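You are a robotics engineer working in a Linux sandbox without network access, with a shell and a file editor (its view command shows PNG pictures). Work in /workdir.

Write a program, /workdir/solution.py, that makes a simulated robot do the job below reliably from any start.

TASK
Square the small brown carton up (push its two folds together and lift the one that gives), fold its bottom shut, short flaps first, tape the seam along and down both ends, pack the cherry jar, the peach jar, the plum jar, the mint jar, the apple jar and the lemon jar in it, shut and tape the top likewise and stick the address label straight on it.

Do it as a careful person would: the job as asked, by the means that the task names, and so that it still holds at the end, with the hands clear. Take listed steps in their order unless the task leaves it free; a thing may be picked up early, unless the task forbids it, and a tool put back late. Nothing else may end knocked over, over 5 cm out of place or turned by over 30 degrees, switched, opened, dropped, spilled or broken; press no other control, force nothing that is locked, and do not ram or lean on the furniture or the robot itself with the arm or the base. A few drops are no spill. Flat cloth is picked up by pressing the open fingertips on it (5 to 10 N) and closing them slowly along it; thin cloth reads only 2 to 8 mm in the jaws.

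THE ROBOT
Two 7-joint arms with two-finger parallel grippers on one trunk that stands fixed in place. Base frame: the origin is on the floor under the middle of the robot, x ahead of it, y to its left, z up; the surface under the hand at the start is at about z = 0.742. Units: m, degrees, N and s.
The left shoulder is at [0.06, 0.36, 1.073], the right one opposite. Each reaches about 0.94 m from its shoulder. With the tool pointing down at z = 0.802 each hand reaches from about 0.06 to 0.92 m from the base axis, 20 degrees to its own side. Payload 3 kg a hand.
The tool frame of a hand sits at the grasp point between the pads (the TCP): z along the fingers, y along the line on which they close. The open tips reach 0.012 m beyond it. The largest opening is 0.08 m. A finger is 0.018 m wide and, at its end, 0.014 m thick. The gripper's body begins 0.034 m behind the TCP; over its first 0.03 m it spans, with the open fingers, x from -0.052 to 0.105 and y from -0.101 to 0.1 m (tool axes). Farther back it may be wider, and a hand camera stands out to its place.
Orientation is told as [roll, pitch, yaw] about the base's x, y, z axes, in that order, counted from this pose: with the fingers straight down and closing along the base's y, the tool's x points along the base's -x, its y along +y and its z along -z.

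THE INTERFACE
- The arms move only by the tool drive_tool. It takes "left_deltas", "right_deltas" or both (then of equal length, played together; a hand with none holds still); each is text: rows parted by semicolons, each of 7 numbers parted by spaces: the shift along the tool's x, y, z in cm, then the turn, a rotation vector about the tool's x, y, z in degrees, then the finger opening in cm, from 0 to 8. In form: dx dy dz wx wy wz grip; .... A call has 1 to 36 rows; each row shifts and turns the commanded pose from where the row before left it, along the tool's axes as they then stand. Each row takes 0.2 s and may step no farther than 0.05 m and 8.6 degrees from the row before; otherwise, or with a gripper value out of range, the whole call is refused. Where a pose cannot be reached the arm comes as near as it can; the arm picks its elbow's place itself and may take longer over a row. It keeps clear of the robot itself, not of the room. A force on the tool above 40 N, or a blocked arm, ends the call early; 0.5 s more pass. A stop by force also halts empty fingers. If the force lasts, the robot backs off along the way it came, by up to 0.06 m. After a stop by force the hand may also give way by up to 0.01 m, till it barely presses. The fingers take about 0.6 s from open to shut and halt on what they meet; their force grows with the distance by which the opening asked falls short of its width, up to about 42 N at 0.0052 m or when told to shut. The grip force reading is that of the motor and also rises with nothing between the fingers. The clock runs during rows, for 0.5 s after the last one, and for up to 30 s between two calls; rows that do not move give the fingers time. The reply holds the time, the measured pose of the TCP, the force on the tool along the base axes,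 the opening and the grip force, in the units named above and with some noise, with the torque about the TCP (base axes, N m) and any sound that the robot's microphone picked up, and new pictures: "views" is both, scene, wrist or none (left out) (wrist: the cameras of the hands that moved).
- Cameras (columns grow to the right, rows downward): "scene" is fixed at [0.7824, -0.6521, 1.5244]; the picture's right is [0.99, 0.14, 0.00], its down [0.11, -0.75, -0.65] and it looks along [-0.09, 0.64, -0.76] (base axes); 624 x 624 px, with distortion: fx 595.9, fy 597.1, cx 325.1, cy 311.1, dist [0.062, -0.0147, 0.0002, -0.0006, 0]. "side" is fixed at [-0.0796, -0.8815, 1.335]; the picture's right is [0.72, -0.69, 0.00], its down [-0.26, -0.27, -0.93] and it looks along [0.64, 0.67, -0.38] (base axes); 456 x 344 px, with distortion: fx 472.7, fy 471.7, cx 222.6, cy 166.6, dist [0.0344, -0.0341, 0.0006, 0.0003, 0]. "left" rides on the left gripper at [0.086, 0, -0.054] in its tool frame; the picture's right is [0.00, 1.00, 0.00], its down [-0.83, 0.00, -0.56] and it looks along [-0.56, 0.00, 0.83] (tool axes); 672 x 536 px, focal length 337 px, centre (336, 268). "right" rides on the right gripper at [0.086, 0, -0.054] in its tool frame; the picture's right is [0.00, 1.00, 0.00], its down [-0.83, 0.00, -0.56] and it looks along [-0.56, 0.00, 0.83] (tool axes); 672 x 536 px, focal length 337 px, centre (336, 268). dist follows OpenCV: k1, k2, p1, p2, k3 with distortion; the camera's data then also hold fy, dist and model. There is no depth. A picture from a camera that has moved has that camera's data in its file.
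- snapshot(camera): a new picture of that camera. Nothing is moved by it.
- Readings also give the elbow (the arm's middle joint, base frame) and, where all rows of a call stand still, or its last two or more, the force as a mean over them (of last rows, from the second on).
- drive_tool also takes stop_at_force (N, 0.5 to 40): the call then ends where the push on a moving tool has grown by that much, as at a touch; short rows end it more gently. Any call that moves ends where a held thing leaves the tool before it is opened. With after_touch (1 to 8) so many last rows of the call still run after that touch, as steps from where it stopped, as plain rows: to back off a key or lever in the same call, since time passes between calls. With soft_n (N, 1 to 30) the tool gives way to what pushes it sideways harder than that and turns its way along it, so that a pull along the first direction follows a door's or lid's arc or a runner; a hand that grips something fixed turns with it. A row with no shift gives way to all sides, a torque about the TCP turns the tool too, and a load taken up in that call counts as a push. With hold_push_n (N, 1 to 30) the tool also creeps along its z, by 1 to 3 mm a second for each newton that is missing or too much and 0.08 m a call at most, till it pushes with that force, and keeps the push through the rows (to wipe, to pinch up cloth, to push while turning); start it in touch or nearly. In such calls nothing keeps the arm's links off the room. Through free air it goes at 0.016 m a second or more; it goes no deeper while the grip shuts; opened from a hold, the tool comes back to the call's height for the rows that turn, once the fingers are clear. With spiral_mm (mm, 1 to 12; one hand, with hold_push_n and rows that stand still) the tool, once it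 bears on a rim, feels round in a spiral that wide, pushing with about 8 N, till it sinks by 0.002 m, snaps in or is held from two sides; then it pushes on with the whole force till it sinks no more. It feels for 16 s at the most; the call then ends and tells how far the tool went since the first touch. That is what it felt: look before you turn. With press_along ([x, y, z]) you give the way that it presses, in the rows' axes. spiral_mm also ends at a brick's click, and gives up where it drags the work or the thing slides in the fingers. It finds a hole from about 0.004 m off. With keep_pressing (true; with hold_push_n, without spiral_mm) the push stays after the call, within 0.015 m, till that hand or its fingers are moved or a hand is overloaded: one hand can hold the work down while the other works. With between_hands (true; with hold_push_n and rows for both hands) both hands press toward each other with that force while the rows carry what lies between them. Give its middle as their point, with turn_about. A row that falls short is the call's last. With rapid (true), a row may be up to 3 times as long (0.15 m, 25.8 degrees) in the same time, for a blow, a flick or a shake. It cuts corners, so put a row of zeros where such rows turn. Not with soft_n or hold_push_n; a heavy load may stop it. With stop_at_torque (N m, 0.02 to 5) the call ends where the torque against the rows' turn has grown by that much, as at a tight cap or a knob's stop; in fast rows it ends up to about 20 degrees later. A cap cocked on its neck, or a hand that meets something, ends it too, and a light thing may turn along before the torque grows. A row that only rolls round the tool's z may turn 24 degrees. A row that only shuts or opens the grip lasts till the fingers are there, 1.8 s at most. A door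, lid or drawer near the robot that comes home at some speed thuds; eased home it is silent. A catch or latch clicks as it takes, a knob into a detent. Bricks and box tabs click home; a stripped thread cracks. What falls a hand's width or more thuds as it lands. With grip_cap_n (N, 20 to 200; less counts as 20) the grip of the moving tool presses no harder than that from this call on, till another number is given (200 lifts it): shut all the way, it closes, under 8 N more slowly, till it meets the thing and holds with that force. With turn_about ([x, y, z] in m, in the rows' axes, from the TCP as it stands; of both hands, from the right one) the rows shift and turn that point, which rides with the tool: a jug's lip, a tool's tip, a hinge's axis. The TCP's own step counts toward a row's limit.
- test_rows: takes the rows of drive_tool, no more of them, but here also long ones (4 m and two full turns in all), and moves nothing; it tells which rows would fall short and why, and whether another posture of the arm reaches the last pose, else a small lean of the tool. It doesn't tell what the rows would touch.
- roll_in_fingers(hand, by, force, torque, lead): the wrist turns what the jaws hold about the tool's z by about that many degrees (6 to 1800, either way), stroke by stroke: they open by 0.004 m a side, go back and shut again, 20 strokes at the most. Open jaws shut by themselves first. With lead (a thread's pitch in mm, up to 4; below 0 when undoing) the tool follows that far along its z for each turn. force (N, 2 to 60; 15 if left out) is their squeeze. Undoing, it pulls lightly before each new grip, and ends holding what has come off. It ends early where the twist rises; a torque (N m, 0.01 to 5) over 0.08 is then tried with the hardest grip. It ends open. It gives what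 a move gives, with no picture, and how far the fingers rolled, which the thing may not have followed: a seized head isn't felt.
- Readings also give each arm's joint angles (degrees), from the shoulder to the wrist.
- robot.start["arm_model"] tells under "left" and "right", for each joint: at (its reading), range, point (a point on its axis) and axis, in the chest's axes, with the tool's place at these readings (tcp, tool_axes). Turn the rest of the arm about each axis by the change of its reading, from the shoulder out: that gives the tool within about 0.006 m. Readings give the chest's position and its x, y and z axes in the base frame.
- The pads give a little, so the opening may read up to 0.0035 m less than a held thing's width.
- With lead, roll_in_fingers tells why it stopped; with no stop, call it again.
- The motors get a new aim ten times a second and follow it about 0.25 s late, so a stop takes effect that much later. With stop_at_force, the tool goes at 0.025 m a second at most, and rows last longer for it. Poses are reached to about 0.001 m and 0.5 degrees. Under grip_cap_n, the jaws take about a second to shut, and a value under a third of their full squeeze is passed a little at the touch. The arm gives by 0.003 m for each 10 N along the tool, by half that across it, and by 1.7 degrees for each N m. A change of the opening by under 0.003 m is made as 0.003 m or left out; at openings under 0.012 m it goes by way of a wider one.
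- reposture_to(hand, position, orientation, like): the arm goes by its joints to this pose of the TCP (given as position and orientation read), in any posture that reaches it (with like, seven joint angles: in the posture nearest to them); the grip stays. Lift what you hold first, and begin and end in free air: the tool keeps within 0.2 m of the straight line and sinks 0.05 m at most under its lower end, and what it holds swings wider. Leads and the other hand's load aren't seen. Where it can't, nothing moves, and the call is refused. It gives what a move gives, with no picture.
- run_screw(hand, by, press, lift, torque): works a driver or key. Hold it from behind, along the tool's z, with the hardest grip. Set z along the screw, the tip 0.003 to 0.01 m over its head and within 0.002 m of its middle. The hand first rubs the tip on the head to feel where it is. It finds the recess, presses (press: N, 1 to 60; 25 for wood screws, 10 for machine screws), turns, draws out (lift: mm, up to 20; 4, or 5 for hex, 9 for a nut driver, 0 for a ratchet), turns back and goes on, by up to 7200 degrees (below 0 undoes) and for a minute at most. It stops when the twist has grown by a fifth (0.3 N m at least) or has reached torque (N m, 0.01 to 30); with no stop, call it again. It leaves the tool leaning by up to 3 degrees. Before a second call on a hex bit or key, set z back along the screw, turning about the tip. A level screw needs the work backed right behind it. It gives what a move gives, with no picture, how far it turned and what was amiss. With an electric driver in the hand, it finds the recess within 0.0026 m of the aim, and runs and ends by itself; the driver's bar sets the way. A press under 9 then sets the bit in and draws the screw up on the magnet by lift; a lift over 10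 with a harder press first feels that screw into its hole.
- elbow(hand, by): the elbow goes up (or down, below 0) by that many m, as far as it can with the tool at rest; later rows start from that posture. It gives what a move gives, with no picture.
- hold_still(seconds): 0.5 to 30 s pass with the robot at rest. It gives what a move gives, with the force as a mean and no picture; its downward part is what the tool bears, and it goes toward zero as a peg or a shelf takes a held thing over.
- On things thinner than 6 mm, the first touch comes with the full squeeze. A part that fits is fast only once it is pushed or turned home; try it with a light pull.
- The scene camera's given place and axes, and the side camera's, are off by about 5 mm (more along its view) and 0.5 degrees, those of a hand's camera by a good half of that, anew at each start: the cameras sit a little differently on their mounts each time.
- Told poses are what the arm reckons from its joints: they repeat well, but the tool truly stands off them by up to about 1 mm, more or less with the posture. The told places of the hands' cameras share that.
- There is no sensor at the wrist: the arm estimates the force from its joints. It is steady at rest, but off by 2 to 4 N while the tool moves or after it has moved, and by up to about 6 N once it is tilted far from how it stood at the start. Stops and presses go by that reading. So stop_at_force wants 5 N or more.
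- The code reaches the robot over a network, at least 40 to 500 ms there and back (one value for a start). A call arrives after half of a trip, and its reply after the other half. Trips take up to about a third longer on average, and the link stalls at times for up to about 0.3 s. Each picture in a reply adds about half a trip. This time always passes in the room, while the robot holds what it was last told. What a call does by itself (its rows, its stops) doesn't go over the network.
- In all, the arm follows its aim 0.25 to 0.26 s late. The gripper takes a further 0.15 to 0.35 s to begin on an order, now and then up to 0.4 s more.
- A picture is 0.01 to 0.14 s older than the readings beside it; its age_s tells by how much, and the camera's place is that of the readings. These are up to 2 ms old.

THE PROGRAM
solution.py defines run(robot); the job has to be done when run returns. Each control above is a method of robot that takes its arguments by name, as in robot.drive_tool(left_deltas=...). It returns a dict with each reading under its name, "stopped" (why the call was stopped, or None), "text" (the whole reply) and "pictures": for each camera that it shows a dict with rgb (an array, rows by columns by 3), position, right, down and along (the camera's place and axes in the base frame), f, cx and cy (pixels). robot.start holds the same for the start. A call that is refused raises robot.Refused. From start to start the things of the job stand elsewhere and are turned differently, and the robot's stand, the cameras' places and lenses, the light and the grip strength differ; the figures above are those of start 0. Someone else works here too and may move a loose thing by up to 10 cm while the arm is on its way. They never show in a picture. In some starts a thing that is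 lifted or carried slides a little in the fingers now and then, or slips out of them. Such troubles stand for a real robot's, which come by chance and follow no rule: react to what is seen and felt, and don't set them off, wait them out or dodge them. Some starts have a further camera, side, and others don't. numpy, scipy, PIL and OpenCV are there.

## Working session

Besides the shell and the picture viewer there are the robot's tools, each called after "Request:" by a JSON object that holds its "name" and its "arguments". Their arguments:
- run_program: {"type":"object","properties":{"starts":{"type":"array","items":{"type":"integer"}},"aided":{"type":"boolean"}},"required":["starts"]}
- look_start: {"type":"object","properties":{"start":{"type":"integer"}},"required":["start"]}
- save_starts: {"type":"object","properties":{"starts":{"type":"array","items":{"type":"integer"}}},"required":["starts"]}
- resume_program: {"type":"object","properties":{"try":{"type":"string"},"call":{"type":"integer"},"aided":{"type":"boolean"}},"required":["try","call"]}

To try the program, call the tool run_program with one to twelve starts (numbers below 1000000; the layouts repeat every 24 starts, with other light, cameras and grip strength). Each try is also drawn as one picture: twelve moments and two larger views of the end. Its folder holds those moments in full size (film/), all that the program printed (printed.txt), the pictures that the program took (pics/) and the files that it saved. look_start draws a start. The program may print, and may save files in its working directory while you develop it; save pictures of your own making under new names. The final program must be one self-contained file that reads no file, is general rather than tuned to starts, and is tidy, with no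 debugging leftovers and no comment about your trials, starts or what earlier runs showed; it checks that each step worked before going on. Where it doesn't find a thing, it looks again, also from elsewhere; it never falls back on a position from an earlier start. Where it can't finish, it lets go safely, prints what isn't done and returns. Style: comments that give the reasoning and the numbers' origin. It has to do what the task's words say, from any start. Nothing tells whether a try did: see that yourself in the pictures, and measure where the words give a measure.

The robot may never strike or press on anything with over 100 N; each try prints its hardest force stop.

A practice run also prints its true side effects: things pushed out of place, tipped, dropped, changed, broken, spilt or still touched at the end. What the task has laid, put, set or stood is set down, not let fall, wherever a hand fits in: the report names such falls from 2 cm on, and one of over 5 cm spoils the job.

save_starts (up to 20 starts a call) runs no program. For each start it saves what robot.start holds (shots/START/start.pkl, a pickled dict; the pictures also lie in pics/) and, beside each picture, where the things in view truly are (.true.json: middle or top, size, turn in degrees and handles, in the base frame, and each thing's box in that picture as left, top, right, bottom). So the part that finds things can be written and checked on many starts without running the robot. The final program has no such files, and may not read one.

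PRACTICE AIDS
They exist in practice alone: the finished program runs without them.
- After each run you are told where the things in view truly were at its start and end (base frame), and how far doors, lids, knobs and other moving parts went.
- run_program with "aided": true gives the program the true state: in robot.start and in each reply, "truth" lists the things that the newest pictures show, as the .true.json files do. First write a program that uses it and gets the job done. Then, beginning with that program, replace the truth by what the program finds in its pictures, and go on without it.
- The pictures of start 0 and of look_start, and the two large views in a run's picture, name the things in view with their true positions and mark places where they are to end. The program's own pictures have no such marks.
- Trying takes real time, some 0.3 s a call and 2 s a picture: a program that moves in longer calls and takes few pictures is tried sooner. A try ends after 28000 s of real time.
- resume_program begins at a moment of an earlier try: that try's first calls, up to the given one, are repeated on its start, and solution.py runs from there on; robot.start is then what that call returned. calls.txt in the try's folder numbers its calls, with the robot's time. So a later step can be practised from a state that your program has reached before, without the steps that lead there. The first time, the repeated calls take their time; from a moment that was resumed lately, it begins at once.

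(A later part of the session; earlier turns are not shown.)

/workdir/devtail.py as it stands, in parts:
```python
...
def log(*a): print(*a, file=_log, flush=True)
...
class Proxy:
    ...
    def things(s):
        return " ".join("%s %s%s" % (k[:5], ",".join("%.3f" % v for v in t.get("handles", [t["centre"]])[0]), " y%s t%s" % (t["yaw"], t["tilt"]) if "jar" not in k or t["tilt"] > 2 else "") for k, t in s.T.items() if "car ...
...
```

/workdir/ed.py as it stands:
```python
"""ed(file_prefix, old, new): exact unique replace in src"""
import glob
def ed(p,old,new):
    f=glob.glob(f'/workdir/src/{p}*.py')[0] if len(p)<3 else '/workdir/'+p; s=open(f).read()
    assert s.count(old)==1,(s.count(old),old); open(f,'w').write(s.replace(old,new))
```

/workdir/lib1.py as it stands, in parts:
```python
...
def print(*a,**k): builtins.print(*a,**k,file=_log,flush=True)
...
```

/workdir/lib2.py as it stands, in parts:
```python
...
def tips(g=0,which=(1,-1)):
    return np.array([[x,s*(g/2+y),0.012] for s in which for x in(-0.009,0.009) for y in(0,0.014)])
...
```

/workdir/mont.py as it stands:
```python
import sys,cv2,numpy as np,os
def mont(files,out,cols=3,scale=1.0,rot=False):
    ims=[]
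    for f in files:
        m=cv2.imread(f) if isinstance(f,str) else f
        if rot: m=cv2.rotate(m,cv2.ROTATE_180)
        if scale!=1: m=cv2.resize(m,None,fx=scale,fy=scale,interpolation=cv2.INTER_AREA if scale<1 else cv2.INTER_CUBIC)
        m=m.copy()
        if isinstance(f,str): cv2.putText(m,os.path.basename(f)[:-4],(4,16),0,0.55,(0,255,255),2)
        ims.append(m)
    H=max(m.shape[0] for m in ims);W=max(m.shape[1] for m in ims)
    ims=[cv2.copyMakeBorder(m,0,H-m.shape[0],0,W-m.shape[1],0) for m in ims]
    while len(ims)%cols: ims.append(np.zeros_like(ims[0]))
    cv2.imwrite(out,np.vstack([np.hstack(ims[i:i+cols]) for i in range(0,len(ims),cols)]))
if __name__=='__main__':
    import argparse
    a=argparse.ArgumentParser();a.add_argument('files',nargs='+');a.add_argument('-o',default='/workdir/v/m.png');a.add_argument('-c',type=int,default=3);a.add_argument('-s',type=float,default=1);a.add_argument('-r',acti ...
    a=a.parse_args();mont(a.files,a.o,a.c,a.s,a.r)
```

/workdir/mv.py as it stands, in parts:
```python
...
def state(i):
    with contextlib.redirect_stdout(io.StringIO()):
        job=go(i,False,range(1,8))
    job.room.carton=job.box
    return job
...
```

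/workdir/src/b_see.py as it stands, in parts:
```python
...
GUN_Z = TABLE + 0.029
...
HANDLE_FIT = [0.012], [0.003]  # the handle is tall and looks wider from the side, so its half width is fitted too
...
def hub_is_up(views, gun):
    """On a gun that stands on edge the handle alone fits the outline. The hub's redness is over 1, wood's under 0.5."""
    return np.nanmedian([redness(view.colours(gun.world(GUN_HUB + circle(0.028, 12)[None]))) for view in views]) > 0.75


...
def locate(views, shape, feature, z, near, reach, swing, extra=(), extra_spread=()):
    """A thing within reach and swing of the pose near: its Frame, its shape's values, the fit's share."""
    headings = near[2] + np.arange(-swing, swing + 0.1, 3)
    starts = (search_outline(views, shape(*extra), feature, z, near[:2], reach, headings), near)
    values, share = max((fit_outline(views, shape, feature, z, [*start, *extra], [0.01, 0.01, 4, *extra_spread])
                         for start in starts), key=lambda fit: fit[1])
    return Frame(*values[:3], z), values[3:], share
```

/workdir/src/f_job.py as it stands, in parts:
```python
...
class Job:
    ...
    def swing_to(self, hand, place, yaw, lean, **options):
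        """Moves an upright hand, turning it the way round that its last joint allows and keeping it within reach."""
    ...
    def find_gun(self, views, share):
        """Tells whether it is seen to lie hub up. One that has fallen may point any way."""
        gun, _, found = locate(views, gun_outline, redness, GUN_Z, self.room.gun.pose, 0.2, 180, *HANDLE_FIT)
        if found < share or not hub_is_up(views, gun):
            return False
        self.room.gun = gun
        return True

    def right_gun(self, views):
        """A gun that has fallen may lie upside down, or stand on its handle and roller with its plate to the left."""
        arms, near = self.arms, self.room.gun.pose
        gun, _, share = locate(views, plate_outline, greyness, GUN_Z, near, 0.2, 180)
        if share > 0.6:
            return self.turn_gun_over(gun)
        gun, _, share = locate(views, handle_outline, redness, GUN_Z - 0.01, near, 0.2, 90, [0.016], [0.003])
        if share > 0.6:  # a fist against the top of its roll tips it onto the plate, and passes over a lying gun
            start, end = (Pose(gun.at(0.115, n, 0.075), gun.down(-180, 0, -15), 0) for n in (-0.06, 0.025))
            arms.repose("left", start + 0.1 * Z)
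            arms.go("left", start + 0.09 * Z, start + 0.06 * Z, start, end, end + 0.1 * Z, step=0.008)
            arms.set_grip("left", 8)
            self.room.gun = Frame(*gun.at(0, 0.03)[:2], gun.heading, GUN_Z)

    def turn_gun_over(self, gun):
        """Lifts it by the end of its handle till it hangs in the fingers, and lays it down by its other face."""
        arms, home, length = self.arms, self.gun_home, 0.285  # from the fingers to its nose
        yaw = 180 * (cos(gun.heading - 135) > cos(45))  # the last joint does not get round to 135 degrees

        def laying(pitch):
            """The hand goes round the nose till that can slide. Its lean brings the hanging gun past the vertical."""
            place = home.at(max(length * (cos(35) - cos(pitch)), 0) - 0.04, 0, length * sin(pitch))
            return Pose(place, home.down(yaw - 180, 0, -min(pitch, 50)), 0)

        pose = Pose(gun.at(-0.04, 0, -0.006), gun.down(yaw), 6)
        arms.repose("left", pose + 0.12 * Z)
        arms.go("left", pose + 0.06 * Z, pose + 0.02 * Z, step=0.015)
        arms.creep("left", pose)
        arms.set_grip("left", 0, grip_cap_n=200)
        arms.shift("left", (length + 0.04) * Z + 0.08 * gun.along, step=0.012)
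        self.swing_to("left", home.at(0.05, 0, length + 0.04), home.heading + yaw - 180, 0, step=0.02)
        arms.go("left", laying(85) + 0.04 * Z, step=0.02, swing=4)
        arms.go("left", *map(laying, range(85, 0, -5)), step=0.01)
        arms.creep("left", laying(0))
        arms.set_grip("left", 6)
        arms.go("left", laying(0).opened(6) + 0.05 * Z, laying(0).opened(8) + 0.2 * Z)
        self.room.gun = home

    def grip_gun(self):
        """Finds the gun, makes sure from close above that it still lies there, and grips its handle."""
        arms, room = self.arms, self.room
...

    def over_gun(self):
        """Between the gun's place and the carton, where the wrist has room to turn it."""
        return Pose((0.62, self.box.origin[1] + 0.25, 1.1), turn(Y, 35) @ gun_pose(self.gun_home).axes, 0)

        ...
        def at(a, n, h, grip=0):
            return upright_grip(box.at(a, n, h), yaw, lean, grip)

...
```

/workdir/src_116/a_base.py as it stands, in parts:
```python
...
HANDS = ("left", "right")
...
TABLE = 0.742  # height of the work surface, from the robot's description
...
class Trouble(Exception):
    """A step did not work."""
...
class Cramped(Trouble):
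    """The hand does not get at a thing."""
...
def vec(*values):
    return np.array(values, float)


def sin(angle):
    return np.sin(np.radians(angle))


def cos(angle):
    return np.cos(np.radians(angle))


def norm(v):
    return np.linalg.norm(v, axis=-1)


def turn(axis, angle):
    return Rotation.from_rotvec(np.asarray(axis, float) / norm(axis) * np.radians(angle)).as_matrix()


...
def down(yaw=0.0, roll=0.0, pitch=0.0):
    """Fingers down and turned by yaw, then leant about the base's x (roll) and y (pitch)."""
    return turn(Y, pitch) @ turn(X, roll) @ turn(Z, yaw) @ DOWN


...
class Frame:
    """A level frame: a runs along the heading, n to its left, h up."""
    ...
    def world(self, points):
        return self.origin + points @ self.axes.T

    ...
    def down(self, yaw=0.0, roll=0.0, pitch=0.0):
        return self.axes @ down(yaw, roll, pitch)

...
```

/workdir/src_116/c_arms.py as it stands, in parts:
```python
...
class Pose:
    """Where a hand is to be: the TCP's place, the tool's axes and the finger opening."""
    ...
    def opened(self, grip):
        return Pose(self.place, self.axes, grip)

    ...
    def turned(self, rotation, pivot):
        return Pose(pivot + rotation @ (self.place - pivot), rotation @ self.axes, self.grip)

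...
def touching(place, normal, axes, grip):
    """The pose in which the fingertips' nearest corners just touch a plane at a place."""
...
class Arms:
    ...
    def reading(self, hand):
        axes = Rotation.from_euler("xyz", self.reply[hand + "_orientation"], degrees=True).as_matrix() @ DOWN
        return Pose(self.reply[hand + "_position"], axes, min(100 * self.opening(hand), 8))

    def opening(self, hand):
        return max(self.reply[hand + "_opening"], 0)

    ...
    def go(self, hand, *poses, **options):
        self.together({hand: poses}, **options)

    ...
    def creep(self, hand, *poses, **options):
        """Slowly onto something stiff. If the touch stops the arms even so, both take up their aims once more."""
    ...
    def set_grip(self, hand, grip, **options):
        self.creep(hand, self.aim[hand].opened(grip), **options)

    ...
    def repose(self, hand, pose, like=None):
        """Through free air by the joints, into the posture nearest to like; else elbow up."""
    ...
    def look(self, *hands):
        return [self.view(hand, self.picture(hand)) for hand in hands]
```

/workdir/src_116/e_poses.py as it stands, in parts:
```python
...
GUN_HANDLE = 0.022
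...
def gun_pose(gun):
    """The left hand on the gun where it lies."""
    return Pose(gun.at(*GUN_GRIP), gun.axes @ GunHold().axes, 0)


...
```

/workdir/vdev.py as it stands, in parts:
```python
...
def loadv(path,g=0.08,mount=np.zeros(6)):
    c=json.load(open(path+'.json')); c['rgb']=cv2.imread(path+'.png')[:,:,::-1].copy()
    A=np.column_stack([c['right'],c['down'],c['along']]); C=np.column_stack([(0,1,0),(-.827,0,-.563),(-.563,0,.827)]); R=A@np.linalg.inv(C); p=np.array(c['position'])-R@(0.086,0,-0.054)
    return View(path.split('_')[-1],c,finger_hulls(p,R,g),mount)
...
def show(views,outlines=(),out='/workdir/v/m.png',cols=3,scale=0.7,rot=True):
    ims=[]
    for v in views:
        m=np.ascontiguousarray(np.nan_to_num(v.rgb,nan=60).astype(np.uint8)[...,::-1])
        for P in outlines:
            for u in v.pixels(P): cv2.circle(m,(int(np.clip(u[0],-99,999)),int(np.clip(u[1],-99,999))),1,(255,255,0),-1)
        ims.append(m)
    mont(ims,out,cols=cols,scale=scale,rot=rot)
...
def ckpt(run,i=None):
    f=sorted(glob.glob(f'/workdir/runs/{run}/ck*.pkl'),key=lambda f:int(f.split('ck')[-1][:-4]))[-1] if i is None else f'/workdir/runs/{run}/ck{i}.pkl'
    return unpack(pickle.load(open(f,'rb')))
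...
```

View /workdir/v/m.png

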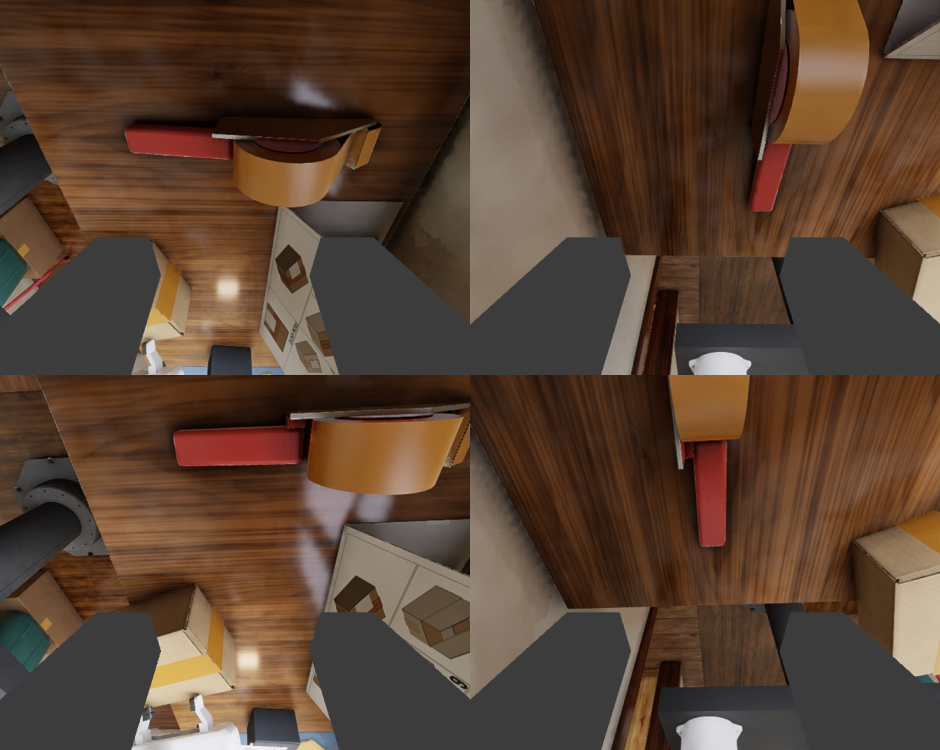

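```bash
cd /workdir && timeout 100 python3 - <<'E'
from vdev import *
c=ckpt('116_start218',5); print(c['room']['gun'].pose, c['job']['box'].pose)
vs=[loadv('runs/098_start146/pics/%d_left'%k) for k in (474,476)]
near=vec(0.7665,0.415,0)
for shape,feat,z,sw,ex in ((gun_outline,redness,GUN_Z,180,HANDLE_FIT),(plate_outline,greyness,GUN_Z,180,()),(handle_outline,redness,GUN_Z-0.01,90,([0.016],[0.003]))):
    g,e,s=locate(vs,shape,feat,z,near,0.2,sw,*ex); print(shape.__name__,g.pose,e,s,hub_is_up(vs,g))
E
cp exp.py exp_flip.py
cat > exp.py <<'E'
arms.reply=P.r.start
for h in HANDS: arms.aim[h]=arms.reading(h).opened(0 if h=="right" else 8)
job.box=Frame(0.613,0.03,20,TABLE+0.09)
job.gun_home=Frame(*HOME,GUN_Z)
job.room.gun=Frame(*arms.aim["left"].place[:2],job.gun_home.heading,GUN_Z)
log(P.state()); log(P.things())
job.grip_gun()
log(P.state()); log(P.things())
raise Trouble("exp done")
E
grep -n "^class Room" -A22 src/d_room.py | head -50; grep -n "^class Job" -A16 src/f_job.py
```

```text
[0.7153 0.4158 0.0994] [ 0.6201  0.0238 19.7974]
gun_outline [ 0.7424  0.3369 -1.956 ] [0.0201] 0.4097222222222222 False
plate_outline [  0.6646   0.4267 -15.0181] [] 0.25 False
handle_outline [ 0.7377  0.3329 -2.3894] [0.0205] 0.7380952380952381 False
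26:class Room:
27-    """The things on the table as last seen, and the room that they leave for the hands."""
28-
29-    def __init__(self):
30-        self.jars = {}      # the middles of the lids, for the jars that are yet to be packed
31-        self.former = {}    # their old places, till a second look bears out that they were moved
32-        self.gun = self.label = self.leaflet = None
33-        self.carton = None  # while it stands open, with its long flaps spread
34-        self.front = self.right = self.wall = None
35-
36-    def roofs(self):
37-        """What a jar can stand under: the label's free end and the spread flaps, whose last 15 mm give way."""
38-        roofs = [(self.label, (-LABEL_L / 2, 0), (-LABEL_W / 2, LABEL_W / 2), 0.001)]
39-        return roofs + [(self.carton, (-HALF_L, HALF_L), (-0.14, 0.14), 0.01)] * bool(self.carton)
40-
41-    def clearance(self, points, but=(), floor=-1.0):
42-        """The least distance from points to all that stands there. Roofs count as solid down to floor below them."""
43-        blocks = [(self.gun, (-0.06, 0.06), (-0.012, 0.012), (-1, 0.018)),
44-                  (self.gun, (0.06, 0.25), (-0.05, 0.08), (-1, 0.028)),
45-                  (self.label, (-0.033, 0.086), (-0.06, 0.06), (-1, 0))]  # its feeder
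46-        blocks += [(self.carton, (-0.11, 0.11), (-0.08, 0.08), (-1, FLAP))] * bool(self.carton)
47-        blocks += [(*roof, (floor, top)) for *roof, top in self.roofs()]
48-        a, n, h = self.leaflet.local(points).T
20:class Job:
21-    def __init__(self, robot):
22-        self.arms, self.room = Arms(robot), Room()
23-        self.flat, self.angle = None, 2.0  # the lying carton and how far it is open
24-        self.work = None                   # where it is to stand
25-        self.box, self.skew = None, 0.0    # the standing carton and how far it is out of square
26-        self.spread = (-85, -85)           # the angles at which its long flaps rest
27-        self.packed = []                   # the places of the jars in it
28-        self.gun_home = None               # where the tape gun lay, while it is away from there
29-        self.hold = None                   # how it sits in the fingers, while it is held
30-
31-    def withdraw(self, *hands):
32-        """Up, and back to the hand's own side."""
33-        for hand in hands:
34-            self.arms.go(hand, self.arms.aim[hand].raised_to(0.98))
35-            y = min(self.work.origin[1] + 0.38 * SIDE[hand], self.room.wall - 0.22)
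36-            self.arms.repose(hand, Pose((0.52, y, 1.07), DOWN, 8))
```

```bash
cd /workdir && sed -i 's/\*HOME/0.7153,0.4158,0.1/' exp.py && EXP=exp.py ./mk 11
```

```text
(no output)
```

Request:
{"name": "resume_program", "arguments": {"try": "098_start146", "call": 419, "aided": true}}

```text
start 146: the program ran to its end; ended at 973 s after 38 calls; force stops 0; side effects: gift carton front top is still touched; picture: runs/118_start146/film.png
truly, at the start (base frame, m): small brown carton middle [0.644, 0.108, 0.744], turned -89.0 degrees; cherry jar middle [0.597, 0.316, 0.77], turned 15.0 degrees; small brown carton inside top [0.604, 0.107, 0.82], turned -89.0 degrees; peach jar middle [0.686, 0.281, 0.77], turned -89.0 degrees; plum jar middle [0.786, 0.285, 0.77], turned -80.0 degrees; mint jar middle [0.66, -0.287, 0.77], turned -102.0 degrees; apple jar middle [0.563, -0.225, 0.77], turned 66.0 degrees; lemon jar middle [0.804, -0.217, 0.77], turned -120.0 degrees; address label middle [0.769, -0.335, 0.817], turned -98.0 degrees; small brown carton right bottom flap middle [0.567, -0.074, 0.746], turned to -0.0 degrees (shut 90.0, open 0.0); small brown carton back bottom flap middle [0.563, -0.044, 0.753], turned to 0.0 degrees (shut 90.0, open 0.0); small brown carton left bottom flap middle [0.563, 0.136, 0.75], turned to 0.0 degrees (shut 90.0, open 0.0); small brown carton right wall middle [0.647, -0.073, 0.746], turned to 2.0 degrees (shut 90.0, open 0.0); small brown carton front bottom flap middle [0.56, 0.106, 0.744], turned to 0.0 degrees (shut 90.0, open 0.0); small brown carton back wall middle [0.646, -0.042, 0.753], turned to 178.0 degrees (shut 90.0, open 0.0); small brown carton left wall middle [0.643, 0.138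, 0.75], turned to 2.0 degrees (shut 90.0, open 0.0)
truly, at the end (base frame, m): small brown carton middle [0.622, -0.042, 0.789], turned -160.0 degrees; cherry jar middle [0.6, 0.004, 0.773], turned 27.0 degrees; small brown carton inside top [0.595, 0.029, 0.75], turned -160.0 degrees; peach jar middle [0.581, 0.054, 0.773], turned -74.0 degrees; plum jar middle [0.621, 0.091, 0.777], turned -58.0 degrees; mint jar middle [0.644, 0.031, 0.777], turned -89.0 degrees; apple jar middle [0.563, -0.036, 0.777], turned -132.0 degrees; lemon jar middle [0.539, 0.025, 0.777], turned 53.0 degrees; address label middle [0.769, -0.335, 0.817], turned -98.0 degrees; small brown carton front top flap middle [0.609, -0.007, 0.835], turned to 90.0 degrees (shut 90.0, open 0.0); small brown carton left top flap middle [0.659, 0.053, 0.831], turned to 89.7 degrees (shut 90.0, open 0.0); small brown carton back top flap middle [0.58, 0.065, 0.835], turned to 90.0 degrees (shut 90.0, open 0.0); small brown carton front bottom flap middle [0.609, -0.007, 0.744], turned to 90.0 degrees (shut 90.0, open 0.0); small brown carton left wall middle [0.694, 0.067, 0.789], turned to 89.0 degrees (shut 90.0, open 0.0); small brown carton left bottom flap middle [0.659, 0.053, 0.747], turned to 89.7 degrees (shut 90.0, open 0.0); small brown carton back bottom flap middle [0.58, 0.065, 0.744], turned to 90.0 degrees (shut 90.0, open 0.0)
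truly, parts that move: small brown carton right bottom flap turns from 90 (shut) to 0 (open) degrees: -0 at the start, -0 to 111.2 on the way, 89.7 at the end; small brown carton back bottom flap turns from 90 (shut) to 0 (open) degrees: 0 at the start, -149 to 90.3 on the way, 90 at the end; small brown carton left bottom flap turns from 90 (shut) to 0 (open) degrees: 0 at the start, 0 to 109.5 on the way, 89.7 at the end; small brown carton right wall turns from 90 (shut) to 0 (open) degrees: 2 at the start, 2 to 135 on the way, 89 at the end; small brown carton front bottom flap turns from 90 (shut) to 0 (open) degrees: 0 at the start, -148.7 to 90.3 on the way, 90 at the end; small brown carton back wall turns from 90 (shut) to 0 (open) degrees: 178 at the start, 45 to 178 on the way, 90.8 at the end; small brown carton left wall turns from 90 (shut) to 0 (open) degrees: 2 at the start, 2 to 135 on the way, 89 at the end; small brown carton left top flap turns from 90 (shut) to 0 (open) degrees: 0 at the start, -0.9 to 103.3 on the way, 89.7 at the end
```

```bash
cd /workdir && cut -c1-230 runs/118_start146/log.txt | sed 's/cherr.*addre/../'
```

```text
TRUTH box 0.5940 0.0290 0.7890 psi 20.3 age 0 ctn [0.622, -0.043, 0.789] y-160.0 t90 frto 90 rito 90 leto 90 bato 90 frbo 90 riwa 89 ribo 90 lewa 89
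.. 0.769,-0.335,0.817 y-98.0 t0
2 grip_gun:1604 RP |l 0.807,0.365,0.981 lag 0.6,-0.4,-0.1 F -1,2,0 g79.4/0 q0,42,-1,70,1,68,-91 
4 grip_gun:1604 RP |l 0.817,0.414,0.981 lag 0.4,-0.8,-0.2 F -1,0,-0 g79.4/0 q-21,49,28,63,-22,73,-175 
  LOC find_gun:1554 gun_outline 0.7424 0.3381 -2.4 [0.019] share 0.40
  LOC right_gun:1563 plate_outline 0.6725 0.4268 -15.1 [] share 0.22
  LOC right_gun:1566 handle_outline 0.7381 0.3338 -2.4 [0.] share 0.60
6 grip_gun:1604 RP |l 0.767,0.364,0.981 lag 0.0,-0.6,0.2 F -0,1,-1 g79.4/0 q-3,33,3,85,-2,62,-89 
8 grip_gun:1604 RP |l 0.777,0.415,0.981 lag 0.4,-0.4,0.0 F -1,-1,-2 g79.4/0 q-26,39,29,80,-19,66,-174 
  LOC find_gun:1554 gun_outline 0.7400 0.3382 -2.1 [0.019] share 0.41
  LOC right_gun:1563 plate_outline 0.7719 0.4133 1.0 [] share 0.27
  LOC right_gun:1566 handle_outline 0.7370 0.3339 -2.5 [0.] share 0.51
10 grip_gun:1604 RP |l 0.827,0.365,0.981 lag 0.8,-0.2,0.4 F -1,1,-1 g79.4/0 q-2,48,2,60,-1,73,-90 
12 grip_gun:1604 RP |l 0.837,0.415,0.982 lag 0.4,0.4,0.5 F -2,-0,-0 g79.4/0 q-17,54,25,52,-20,77,-177 
  LOC find_gun:1554 gun_outline 0.7431 0.3353 -0.8 [0.017] share 0.38
  LOC right_gun:1563 plate_outline 0.6825 0.4272 -15.1 [] share 0.22
  LOC right_gun:1566 handle_outline 0.7381 0.3328 -2.7 [0.] share 0.61
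14 right_gun:1569 RP |l 0.851,0.268,0.937 lag 0.5,0.1,0.8 F 0,2,-1 g79.4/0 q1,46,9,74,-10,46,-171 
15 right_gun:1570  |l 0.855,0.351,0.921 lag 0.9,-0.9,0.5 F -1,1,-1 g0.0/22 q-6,47,10,75,-9,44,-178 
16 right_gun:1570  |l 0.855,0.352,0.937 lag 0.7,-0.6,0.8 F 0,1,-0 g0.0/22 q-6,46,10,74,-8,45,-178 
17 right_gun:1571  |l 0.855,0.352,0.936 lag 0.6,-0.4,0.5 F -1,1,1 g79.8/0 q-7,46,10,75,-8,45,-178 
18 grip_gun:1604 RP |l 0.758,0.312,0.981 lag 0.5,-0.3,0.3 F -1,1,-1 g79.8/0 q5,31,-1,87,1,61,-89 
20 grip_gun:1604 RP |l 0.770,0.361,0.981 lag 0.8,-0.4,-0.4 F -2,-0,1 g79.8/0 q-11,34,14,84,-8,63,-178 
  LOC find_gun:1554 gun_outline 0.7461 0.3657 18.7 [0.017] share 0.42
  LOC right_gun:1563 plate_outline 0.9565 0.2864 162.5 [] share 0.29
  LOC right_gun:1566 handle_outline 0.7437 0.3635 18.7 [0.] share 0.85
22 right_gun:1569 RP |l 0.872,0.345,0.936 lag -0.3,1.0,0.3 F 0,2,0 g79.8/0 q5,50,-4,66,-2,50,-157 
23 right_gun:1570  |l 0.845,0.424,0.921 lag 0.5,-0.1,0.1 F 0,1,-2 g0.0/24 q-2,45,-3,77,-2,43,-164 
24 right_gun:1570  |l 0.845,0.424,0.937 lag 0.3,0.0,0.6 F -0,1,-1 g0.0/24 q-2,44,-3,77,-2,44,-164 
25 right_gun:1571  |l 0.845,0.424,0.936 lag -0.0,-0.1,0.2 F -0,0,-1 g79.8/0 q-2,44,-3,77,-2,44,-164 
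26 grip_gun:1604 RP |l 0.826,0.370,0.981 lag -0.0,0.2,-0.2 F 0,2,-1 g79.8/0 q-1,47,1,61,-0,72,-72 
28 grip_gun:1604 RP |l 0.819,0.421,0.981 lag -0.0,0.0,-0.1 F -1,1,1 g79.8/0 q-6,46,2,64,-1,71,-165 
  LOC find_gun:1554 gun_outline 0.7438 0.4001 39.3 [0.014] share 0.46
  LOC right_gun:1563 plate_outline 0.8338 0.2824 -46.7 [] share 0.37
  LOC right_gun:1566 handle_outline 0.7381 0.3975 40.2 [0.] share 0.67
30 right_gun:1569 RP |l 0.864,0.426,0.935 lag -0.6,-0.0,-0.6 F 0,1,1 g79.8/0 q1,51,-6,65,-6,53,-139 
31 right_gun:1570  |l 0.810,0.490,0.921 lag 0.5,-0.7,0.8 F 0,2,-3 g0.0/26 q-5,41,-4,84,-8,42,-143 
32 right_gun:1570  |l 0.810,0.491,0.936 lag 0.3,0.1,0.2 F 0,3,-2 g0.0/25 q-6,40,-4,84,-8,44,-143 
33 right_gun:1571  |l 0.810,0.491,0.936 lag 0.5,-0.2,0.0 F -1,2,-1 g80.2/0 q-6,40,-4,84,-8,44,-143 
34 grip_gun:1604 RP |l 0.782,0.408,0.981 lag 0.2,0.2,-0.4 F -0,2,-1 g80.2/0 q-4,36,-0,79,-0,64,-53 
36 grip_gun:1604 RP |l 0.757,0.452,0.981 lag 0.1,-0.4,-0.2 F -1,1,-1 g80.2/0 q-11,32,4,86,-3,62,-146 
  LOC find_gun:1554 gun_outline 0.7240 0.4155 42.8 [0.017] share 0.35
  LOC right_gun:1563 plate_outline 0.8857 0.2447 113.8 [] share 0.40
  LOC right_gun:1566 handle_outline 0.7196 0.4149 49.0 [0.] share 0.60
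== TROUBLE the tape gun cannot be picked up ['<module>:7', 'grip_gun:1623']
    TRUTH box 0.5940 0.0295 0.7890 psi 20.6 age 0 ctn [0.622, -0.042, 0.789] y-160.0 t90 frto 90 leto 90 bato 90 frbo 90 riwa 89 ribo 90 lewa 89
    .. 0.769,-0.335,0.817 y-98.0 t0 red t 0.720,0.413,0.764 y50.0 t73
```

```bash
cd /workdir && timeout 100 python3 - <<'E'
from vdev import *
import glob
fs=sorted(glob.glob('runs/118_start146/pics/*_left.png'))[-6:]; print(fs)
vs=[loadv(f[:-4]) for f in fs]
show(vs,cols=3,scale=0.6,rot=False)
E
```

```text
['runs/118_start146/pics/493_left.png', 'runs/118_start146/pics/495_left.png', 'runs/118_start146/pics/501_left.png', 'runs/118_start146/pics/503_left.png', 'runs/118_start146/pics/510_left.png', 'runs/118_start146/pics/512_left.png']
```

View /workdir/v/m.png

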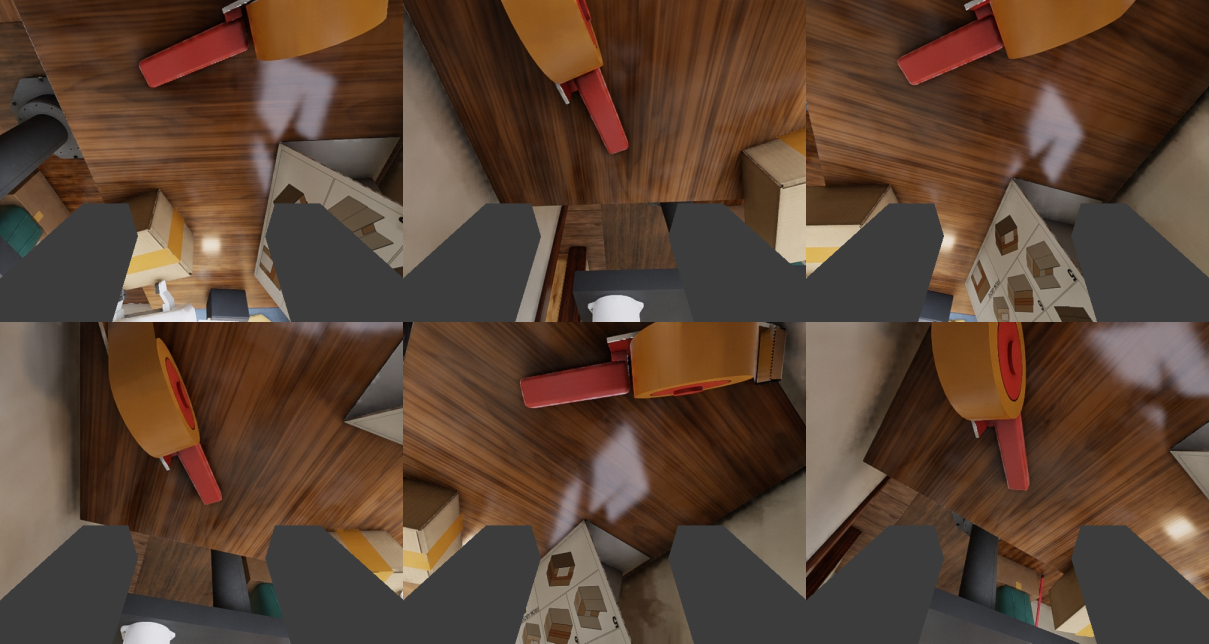

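```bash
cd /workdir && python3 - <<'E'
import re
s=open('src/f_job.py').read()
i=s.index('    def right_gun(self, views):'); j=s.index('    def over_gun(self):')
new='''    def right_gun(self, views):
        """A gun that has fallen may lie upside down, or stand on its handle and roller with its plate to the left."""
        near = self.room.gun.pose
        gun, _, share = locate(views, plate_outline, greyness, GUN_Z, near, 0.2, 180)
        if share > 0.6:
            return self.turn_gun_over(gun)
        gun, _, share = locate(views, handle_outline, redness, GUN_Z - 0.006, near, 0.2, 90, [0.018], [0.003])
        if share > 0.5:
            self.tip_gun(gun)

    def grip_handle_end(self, gun):
        """Returns the hand's yaw on the gun: the last joint does not get round to a heading of 135 degrees."""
        arms, yaw = self.arms, 180 * (cos(gun.heading - 135) > cos(45))
        pose = Pose(gun.at(-0.04, 0, -0.006), gun.down(yaw), 6)
        arms.repose("left", pose + 0.12 * Z)
        arms.go("left", pose + 0.06 * Z, pose + 0.02 * Z, step=0.015)
        arms.creep("left", pose)
        arms.set_grip("left", 0, grip_cap_n=200)
        return yaw

    def tip_gun(self, gun):
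        """Rolls it well past its balance, as far as the gripper's body allows. Let go, it sinks onto its plate."""
        arms = self.arms
        self.grip_handle_end(gun)
        rolled = arms.aim["left"].turned(turn(gun.along, -50), gun.at(0, 0.03, -0.02)) + 0.02 * Z
        arms.go("left", rolled, step=0.005, swing=4)
        arms.set_grip("left", 6)
        free = Pose(rolled.world(-0.05 * Z), rolled.axes, 6)
        arms.go("left", free, free.opened(8) + 0.12 * Z, step=0.015)
        self.room.gun = Frame(*rolled.place[:2] + 0.04 * gun.along[:2], gun.heading, GUN_Z)

    def turn_gun_over(self, gun):
        """Lifts it by the end of its handle till it hangs in the fingers, and lays it down by its other face."""
        arms, home, length = self.arms, self.gun_home, 0.285  # from the fingers to its nose
        yaw = self.grip_handle_end(gun) - 180

        def laying(pitch):
            """The hand goes round the nose till that can slide. Its lean brings the hanging gun past the vertical."""
            place = home.at(max(length * (cos(35) - cos(pitch)), 0) - 0.04, 0, length * sin(pitch))
            return Pose(place, home.down(yaw, 0, -min(pitch, 50)), 0)

        arms.shift("left", (length + 0.04) * Z + 0.08 * gun.along, step=0.012)
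        self.swing_to("left", home.at(0.05, 0, length + 0.04), home.heading + yaw, 0, step=0.02)
        arms.go("left", laying(85) + 0.04 * Z, step=0.02, swing=4)
        arms.go("left", *map(laying, range(85, 0, -5)), step=0.01)
        arms.creep("left", laying(0))
        arms.set_grip("left", 6)
        arms.go("left", laying(0).opened(6) + 0.05 * Z, laying(0).opened(8) + 0.2 * Z)
        self.room.gun = home

    def spot_gun(self, shift):
        """Looks from two sides and then from close above. Tells whether the gun lay ready all the while."""
        arms, last, views = self.arms, self.room.gun, []
        for a, n, yaw in ((0.04, -0.05, -90), (0.05, 0, -180)):
            arms.repose("left", Pose(last.at(a + shift, n, 0.21), last.down(yaw), 8))
            views += arms.look("left")
        if not self.find_gun(views, 0.5):
            return self.gun_home and self.right_gun(views)
        gun = self.room.gun
        if norm(gun.origin - last.origin) < 0.015:
            arms.go("left", gun_pose(gun).opened(8) + 0.08 * Z, step=0.03, wait=1)
            if self.find_gun(arms.look("left"), 0.7) and norm(self.room.gun.origin - gun.origin) < 0.015:
                return True
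            arms.shift("left", 0.12 * Z)

    def grip_gun(self):
        arms = self.arms
        for shift in (0, -0.04, 0.02, -0.02, 0.04, 0, -0.04):
            if not self.spot_gun(shift):
                continue
            pose = gun_pose(self.room.gun).opened(5)
            with suppress(Trouble):  # a finger that meets the handle stops the hand
                arms.go("left", pose + 0.05 * Z, pose + 0.02 * Z, step=0.015)
                arms.go("left", pose + 0.006 * Z, step=0.005)
                arms.creep("left", pose)
                arms.set_grip("left", 0, grip_cap_n=200)
                if abs(arms.opening("left") - GUN_HANDLE) < 0.004:
                    return
            arms.go("left", arms.aim["left"].opened(5), pose + 0.2 * Z, step=0.025)
        raise Cramped("the tape gun cannot be picked up")

'''
open('src/f_job.py','w').write(s[:i]+new+s[j:])
E
grep -n "def swing_to" -A14 src/f_job.py; EXP=exp.py ./mk 11; python3 - <<'E'
import numpy as np
# TCP after the roll, in (n, height over the table)
p=np.array([0,0.017]); c=np.array([0.03,0.003]); t=np.radians(-50); R=np.array([[np.cos(t),-np.sin(t)],[np.sin(t),np.cos(t)]])
q=c+R@(p-c)+[0,0.02]; print(q, 'body low', q[1]+0.034*np.cos(t)+0.101*np.sin(t))
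E
```

```text
296:    def swing_to(self, hand, place, yaw, lean, **options):
297-        """Moves an upright hand, turning it the way round that its last joint allows and keeping it within reach."""
298-        start, way = self.arms.aim[hand], []
299-        goal = upright_grip(place, yaw, lean, start.grip)
300-        twist = yaw_of(hand, goal) - yaw_of(hand, start)
301-        tilt = Rotation.from_matrix(start.axes.T @ turn(Z, -twist) @ goal.axes).as_rotvec()
302-        for share in np.arange(1, 6) / 6:
303-            axes = turn(Z, share * twist) @ start.axes @ Rotation.from_rotvec(share * tilt).as_matrix()
304-            pose = Pose(start.place + share * (goal.place - start.place), axes, start.grip)
305-            way.append(pose - 1.2 * max(0.012 - spare_reach(hand, pose), 0) * turn(Z, bearing(hand, pose.place)) @ X)
306-        self.arms.go(hand, *way, goal, **options)
307-
308-    def take_jar(self, hand, name, heights, leans):
309-        """Looks at the jar from close above, grips it and lifts it. Returns the grip's lean and height."""
310-        arms, room, hover = self.arms, self.room, 0.06
[0.02144099 0.05498036] body low -0.0005353501964935475
```

```bash
cd /workdir && python3 - <<'E'
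from ed import ed
ed('f','gun.at(0, 0.03, -0.02)) + 0.02 * Z','gun.at(0, 0.03, -0.02)) + 0.032 * Z')
E
EXP=exp.py ./mk 11
```

```text
(no output)
```

Request:
{"name": "resume_program", "arguments": {"try": "098_start146", "call": 419, "aided": true}}

```text
start 146: the program ran to its end; ended at 897 s after 11 calls; force stops 0; side effects: gift carton front top is still touched; gift gun is still touched; picture: runs/119_start146/film.png
truly, at the start (base frame, m): small brown carton middle [0.644, 0.108, 0.744], turned -89.0 degrees; cherry jar middle [0.597, 0.316, 0.77], turned 15.0 degrees; small brown carton inside top [0.604, 0.107, 0.82], turned -89.0 degrees; peach jar middle [0.686, 0.281, 0.77], turned -89.0 degrees; plum jar middle [0.786, 0.285, 0.77], turned -80.0 degrees; mint jar middle [0.66, -0.287, 0.77], turned -102.0 degrees; apple jar middle [0.563, -0.225, 0.77], turned 66.0 degrees; lemon jar middle [0.804, -0.217, 0.77], turned -120.0 degrees; address label middle [0.769, -0.335, 0.817], turned -98.0 degrees; small brown carton right bottom flap middle [0.567, -0.074, 0.746], turned to -0.0 degrees (shut 90.0, open 0.0); small brown carton back bottom flap middle [0.563, -0.044, 0.753], turned to 0.0 degrees (shut 90.0, open 0.0); small brown carton left bottom flap middle [0.563, 0.136, 0.75], turned to 0.0 degrees (shut 90.0, open 0.0); small brown carton right wall middle [0.647, -0.073, 0.746], turned to 2.0 degrees (shut 90.0, open 0.0); small brown carton front bottom flap middle [0.56, 0.106, 0.744], turned to 0.0 degrees (shut 90.0, open 0.0); small brown carton back wall middle [0.646, -0.042, 0.753], turned to 178.0 degrees (shut 90.0, open 0.0); small brown carton left wall middle [0.643, 0.138, 0.75], turned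 to 2.0 degrees (shut 90.0, open 0.0)
truly, at the end (base frame, m): small brown carton middle [0.622, -0.043, 0.789], turned -160.0 degrees; address label middle [0.769, -0.335, 0.817], turned -98.0 degrees; small brown carton front top flap middle [0.608, -0.007, 0.835], turned to 90.2 degrees (shut 90.0, open 0.0); small brown carton left top flap middle [0.658, 0.052, 0.831], turned to 89.9 degrees (shut 90.0, open 0.0); small brown carton back top flap middle [0.579, 0.065, 0.835], turned to 90.2 degrees (shut 90.0, open 0.0); small brown carton front bottom flap middle [0.608, -0.007, 0.744], turned to 90.0 degrees (shut 90.0, open 0.0); small brown carton right wall middle [0.494, -0.008, 0.789], turned to 89.1 degrees (shut 90.0, open 0.0); small brown carton left wall middle [0.694, 0.066, 0.789], turned to 89.1 degrees (shut 90.0, open 0.0); red tape gun middle [0.83, 0.357, 0.809], turned -5.0 degrees; small brown carton back wall middle [0.566, 0.101, 0.789], turned to 90.9 degrees (shut 90.0, open 0.0); carton leaflet middle [0.974, 0.02, 0.875], turned -90.0 degrees; label feeder middle [0.795, -0.339, 0.779], turned -98.0 degrees
truly, parts that move: small brown carton right bottom flap turns from 90 (shut) to 0 (open) degrees: -0 at the start, -0 to -0 on the way, -0 at the end; small brown carton back bottom flap turns from 90 (shut) to 0 (open) degrees: 0 at the start, 0 to 90 on the way, 90 at the end; small brown carton left bottom flap turns from 90 (shut) to 0 (open) degrees: 0 at the start, 0 to 0 on the way, 0 at the end; small brown carton right wall turns from 90 (shut) to 0 (open) degrees: 2 at the start, 2 to 89.1 on the way, 89.1 at the end; small brown carton front bottom flap turns from 90 (shut) to 0 (open) degrees: 0 at the start,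 0 to 90 on the way, 90 at the end; small brown carton back wall turns from 90 (shut) to 0 (open) degrees: 178 at the start, 90.9 to 178 on the way, 90.9 at the end; small brown carton left wall turns from 90 (shut) to 0 (open) degrees: 2 at the start, 2 to 89.1 on the way, 89.1 at the end; small brown carton front top flap turns from 90 (shut) to 0 (open) degrees: 90.2 at the start, 90.2 to 90.2 on the way, 90.2 at the end
```

```bash
cd /workdir && cut -c1-230 runs/119_start146/log.txt | sed 's/cherr.*addre/../'
```

```text
TRUTH box 0.5940 0.0290 0.7890 psi 20.3 age 0 ctn [0.622, -0.043, 0.789] y-160.0 t90 frto 90 leto 90 bato 90 frbo 90 riwa 89 lewa 89 babo 90 bawa 91
addre 0.769,-0.335,0.817 y-98.0 t0 red t 0.734,0.332,0.760 y0.0 t90
2 spot_gun:1614 RP |l 0.807,0.365,0.981 lag 0.6,-0.4,-0.1 F -1,2,0 g79.4/0 q0,42,-1,70,1,68,-91 
4 spot_gun:1614 RP |l 0.817,0.414,0.981 lag 0.4,-0.8,-0.2 F -1,0,-0 g79.4/0 q-21,49,28,63,-22,73,-175 
  LOC find_gun:1554 gun_outline 0.7428 0.3354 2.5 [0.019] share 0.37
  LOC right_gun:1563 plate_outline 0.6713 0.4250 -14.5 [] share 0.24
  LOC right_gun:1566 handle_outline 0.7399 0.3355 -2.0 [0.] share 0.57
6 grip_handle_end:1574 RP |l 0.700,0.337,0.879 lag 0.2,-0.2,-0.3 F 1,1,-2 g79.4/0 q2,30,-0,107,0,44,-0 
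7 grip_handle_end:1575  |l 0.701,0.337,0.779 lag 0.8,-0.2,-0.1 F -1,1,-0 g60.4/0 q2,41,-0,105,0,34,-0 
8 grip_handle_end:1576  |l 0.701,0.336,0.759 lag 0.6,-0.6,0.4 F -2,-0,1 g60.4/0 q2,44,-0,104,0,32,-0 
9 grip_handle_end:1577  |l 0.700,0.337,0.758 lag 0.2,-0.3,-0.6 F -2,-1,0 g34.2/32 q2,44,-0,104,0,32,-0 
10 tip_gun:1585  |l 0.701,0.356,0.807 lag 0.2,-2.2,-1.8 F -2,2,-4 g33.8/32 q-32,50,25,95,33,58,-37 STOP stopped in row 13 (left hand): the arm was blocked (forearm on something outside); the commanded pose is now the measured one
== TROUBLE stopped in row 13 (left hand): the arm was blocked (forearm on something outside); the commanded pose is now t ['<module>:7', 'grip_gun:1628', 'spot_gun:1617', 'right_gun:1568', 'tip_gun:1585', 'go:620', 'together:644',
    TRUTH box 0.5940 0.0290 0.7890 psi 20.3 age 0 ctn [0.622, -0.043, 0.789] y-160.0 t90 frto 90 leto 90 bato 90 frbo 90 riwa 89 lewa 89 bawa 91
    addre 0.769,-0.335,0.817 y-98.0 t0 red t 0.735,0.352,0.803 y-5.0 t41
```

```bash
cd /workdir && python3 - <<'E'
s=open('src/f_job.py').read()
i=s.index('    def grip_handle_end(self, gun):'); j=s.index('    def spot_gun(self, shift):')
new='''    def tip_gun(self, gun):
        """A fist pushes its roll over onto the plate, rising with it as it tips. It would pass over a lying gun."""
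        arms, axes = self.arms, gun.down(-180, 25, -15)
        start, end = (touching(gun.at(0.115, n, h), -gun.left, axes, 0) for n, h in ((-0.04, 0.049), (0.045, 0.1)))
        arms.repose("left", start + 0.1 * Z)
        arms.go("left", start + 0.09 * Z, start + 0.06 * Z, start, end, end + 0.06 * Z, step=0.008)
        arms.set_grip("left", 8)
        self.room.gun = Frame(*gun.at(0, 0.05)[:2], gun.heading, GUN_Z)

    def turn_gun_over(self, gun):
        """Lifts it by the end of its handle till it hangs in the fingers, and lays it down by its other face."""
        arms, home, length = self.arms, self.gun_home, 0.285  # from the fingers to its nose
        yaw = 180 * (cos(gun.heading - 135) > cos(45))  # the last joint does not get round to 135 degrees

        def laying(pitch):
            """The hand goes round the nose till that can slide. Its lean brings the hanging gun past the vertical."""
            place = home.at(max(length * (cos(35) - cos(pitch)), 0) - 0.04, 0, length * sin(pitch))
            return Pose(place, home.down(yaw - 180, 0, -min(pitch, 50)), 0)

        pose = Pose(gun.at(-0.04, 0, -0.006), gun.down(yaw), 6)
        arms.repose("left", pose + 0.12 * Z)
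        arms.go("left", pose + 0.06 * Z, pose + 0.02 * Z, step=0.015)
        arms.creep("left", pose)
        arms.set_grip("left", 0, grip_cap_n=200)
        arms.shift("left", (length + 0.04) * Z + 0.08 * gun.along, step=0.012)
        self.swing_to("left", home.at(0.05, 0, length + 0.04), home.heading + yaw - 180, 0, step=0.02)
        arms.go("left", laying(85) + 0.04 * Z, step=0.02, swing=4)
        arms.go("left", *map(laying, range(85, 0, -5)), step=0.01)
        arms.creep("left", laying(0))
        arms.set_grip("left", 6)
        arms.go("left", laying(0).opened(6) + 0.05 * Z, laying(0).opened(8) + 0.2 * Z)
        self.room.gun = home

'''
open('src/f_job.py','w').write(s[:i]+new+s[j:])
E
python3 - <<'E'
from vdev import *
print(Frame(0,0,0,0).down(-180,25,-15)[:,2])
E
TRACE=tip_gun EXP=exp.py ./mk 11
```

```text
[ 0.2346  0.4226 -0.8754]
```

Request:
{"name": "resume_program", "arguments": {"try": "098_start146", "call": 419, "aided": true}}

```text
start 146: the program ran to its end; ended at 955 s after 40 calls; force stops 0; side effects: gift carton front top is still touched; picture: runs/120_start146/film.png
truly, at the start (base frame, m): small brown carton middle [0.644, 0.108, 0.744], turned -89.0 degrees; cherry jar middle [0.597, 0.316, 0.77], turned 15.0 degrees; small brown carton inside top [0.604, 0.107, 0.82], turned -89.0 degrees; peach jar middle [0.686, 0.281, 0.77], turned -89.0 degrees; plum jar middle [0.786, 0.285, 0.77], turned -80.0 degrees; mint jar middle [0.66, -0.287, 0.77], turned -102.0 degrees; apple jar middle [0.563, -0.225, 0.77], turned 66.0 degrees; lemon jar middle [0.804, -0.217, 0.77], turned -120.0 degrees; address label middle [0.769, -0.335, 0.817], turned -98.0 degrees; small brown carton right bottom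 flap middle [0.567, -0.074, 0.746], turned to -0.0 degrees (shut 90.0, open 0.0); small brown carton back bottom flap middle [0.563, -0.044, 0.753], turned to 0.0 degrees (shut 90.0, open 0.0); small brown carton left bottom flap middle [0.563, 0.136, 0.75], turned to 0.0 degrees (shut 90.0, open 0.0); small brown carton right wall middle [0.647, -0.073, 0.746], turned to 2.0 degrees (shut 90.0, open 0.0); small brown carton front bottom flap middle [0.56, 0.106, 0.744], turned to 0.0 degrees (shut 90.0, open 0.0); small brown carton back wall middle [0.646, -0.042, 0.753], turned to 178.0 degrees (shut 90.0, open 0.0); small brown carton left wall middle [0.643, 0.138, 0.75], turned to 2.0 degrees (shut 90.0, open 0.0)
truly, at the end (base frame, m): small brown carton middle [0.622, -0.042, 0.789], turned -160.0 degrees; address label middle [0.769, -0.335, 0.817], turned -98.0 degrees; small brown carton front top flap middle [0.609, -0.007, 0.835], turned to 90.1 degrees (shut 90.0, open 0.0); small brown carton left top flap middle [0.659, 0.053, 0.831], turned to 89.8 degrees (shut 90.0, open 0.0); small brown carton back top flap middle [0.58, 0.065, 0.835], turned to 90.1 degrees (shut 90.0, open 0.0); small brown carton front bottom flap middle [0.609, -0.007, 0.744], turned to 90.0 degrees (shut 90.0, open 0.0); small brown carton right wall middle [0.494, -0.008, 0.789], turned to 89.0 degrees (shut 90.0, open 0.0); small brown carton left wall middle [0.694, 0.067, 0.789], turned to 89.0 degrees (shut 90.0, open 0.0); small brown carton back wall middle [0.566, 0.101, 0.789], turned to 91.0 degrees (shut 90.0, open 0.0); red tape gun middle [0.802, 0.435, 0.788], turned 37.0 degrees; carton leaflet middle [0.974, 0.02, 0.875], turned -90.0 degrees; label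 feeder middle [0.795, -0.339, 0.779], turned -98.0 degrees
truly, parts that move: small brown carton right bottom flap turns from 90 (shut) to 0 (open) degrees: -0 at the start, -0 to -0 on the way, -0 at the end; small brown carton back bottom flap turns from 90 (shut) to 0 (open) degrees: 0 at the start, 0 to 90 on the way, 90 at the end; small brown carton left bottom flap turns from 90 (shut) to 0 (open) degrees: 0 at the start, 0 to 0 on the way, 0 at the end; small brown carton right wall turns from 90 (shut) to 0 (open) degrees: 2 at the start, 2 to 89.1 on the way, 89 at the end; small brown carton front bottom flap turns from 90 (shut) to 0 (open) degrees: 0 at the start, 0 to 90 on the way, 90 at the end; small brown carton back wall turns from 90 (shut) to 0 (open) degrees: 178 at the start, 90.9 to 178 on the way, 91 at the end; small brown carton left wall turns from 90 (shut) to 0 (open) degrees: 2 at the start, 2 to 89.1 on the way, 89 at the end; small brown carton front top flap turns from 90 (shut) to 0 (open) degrees: 90.2 at the start, 90.1 to 90.2 on the way, 90.1 at the end
```

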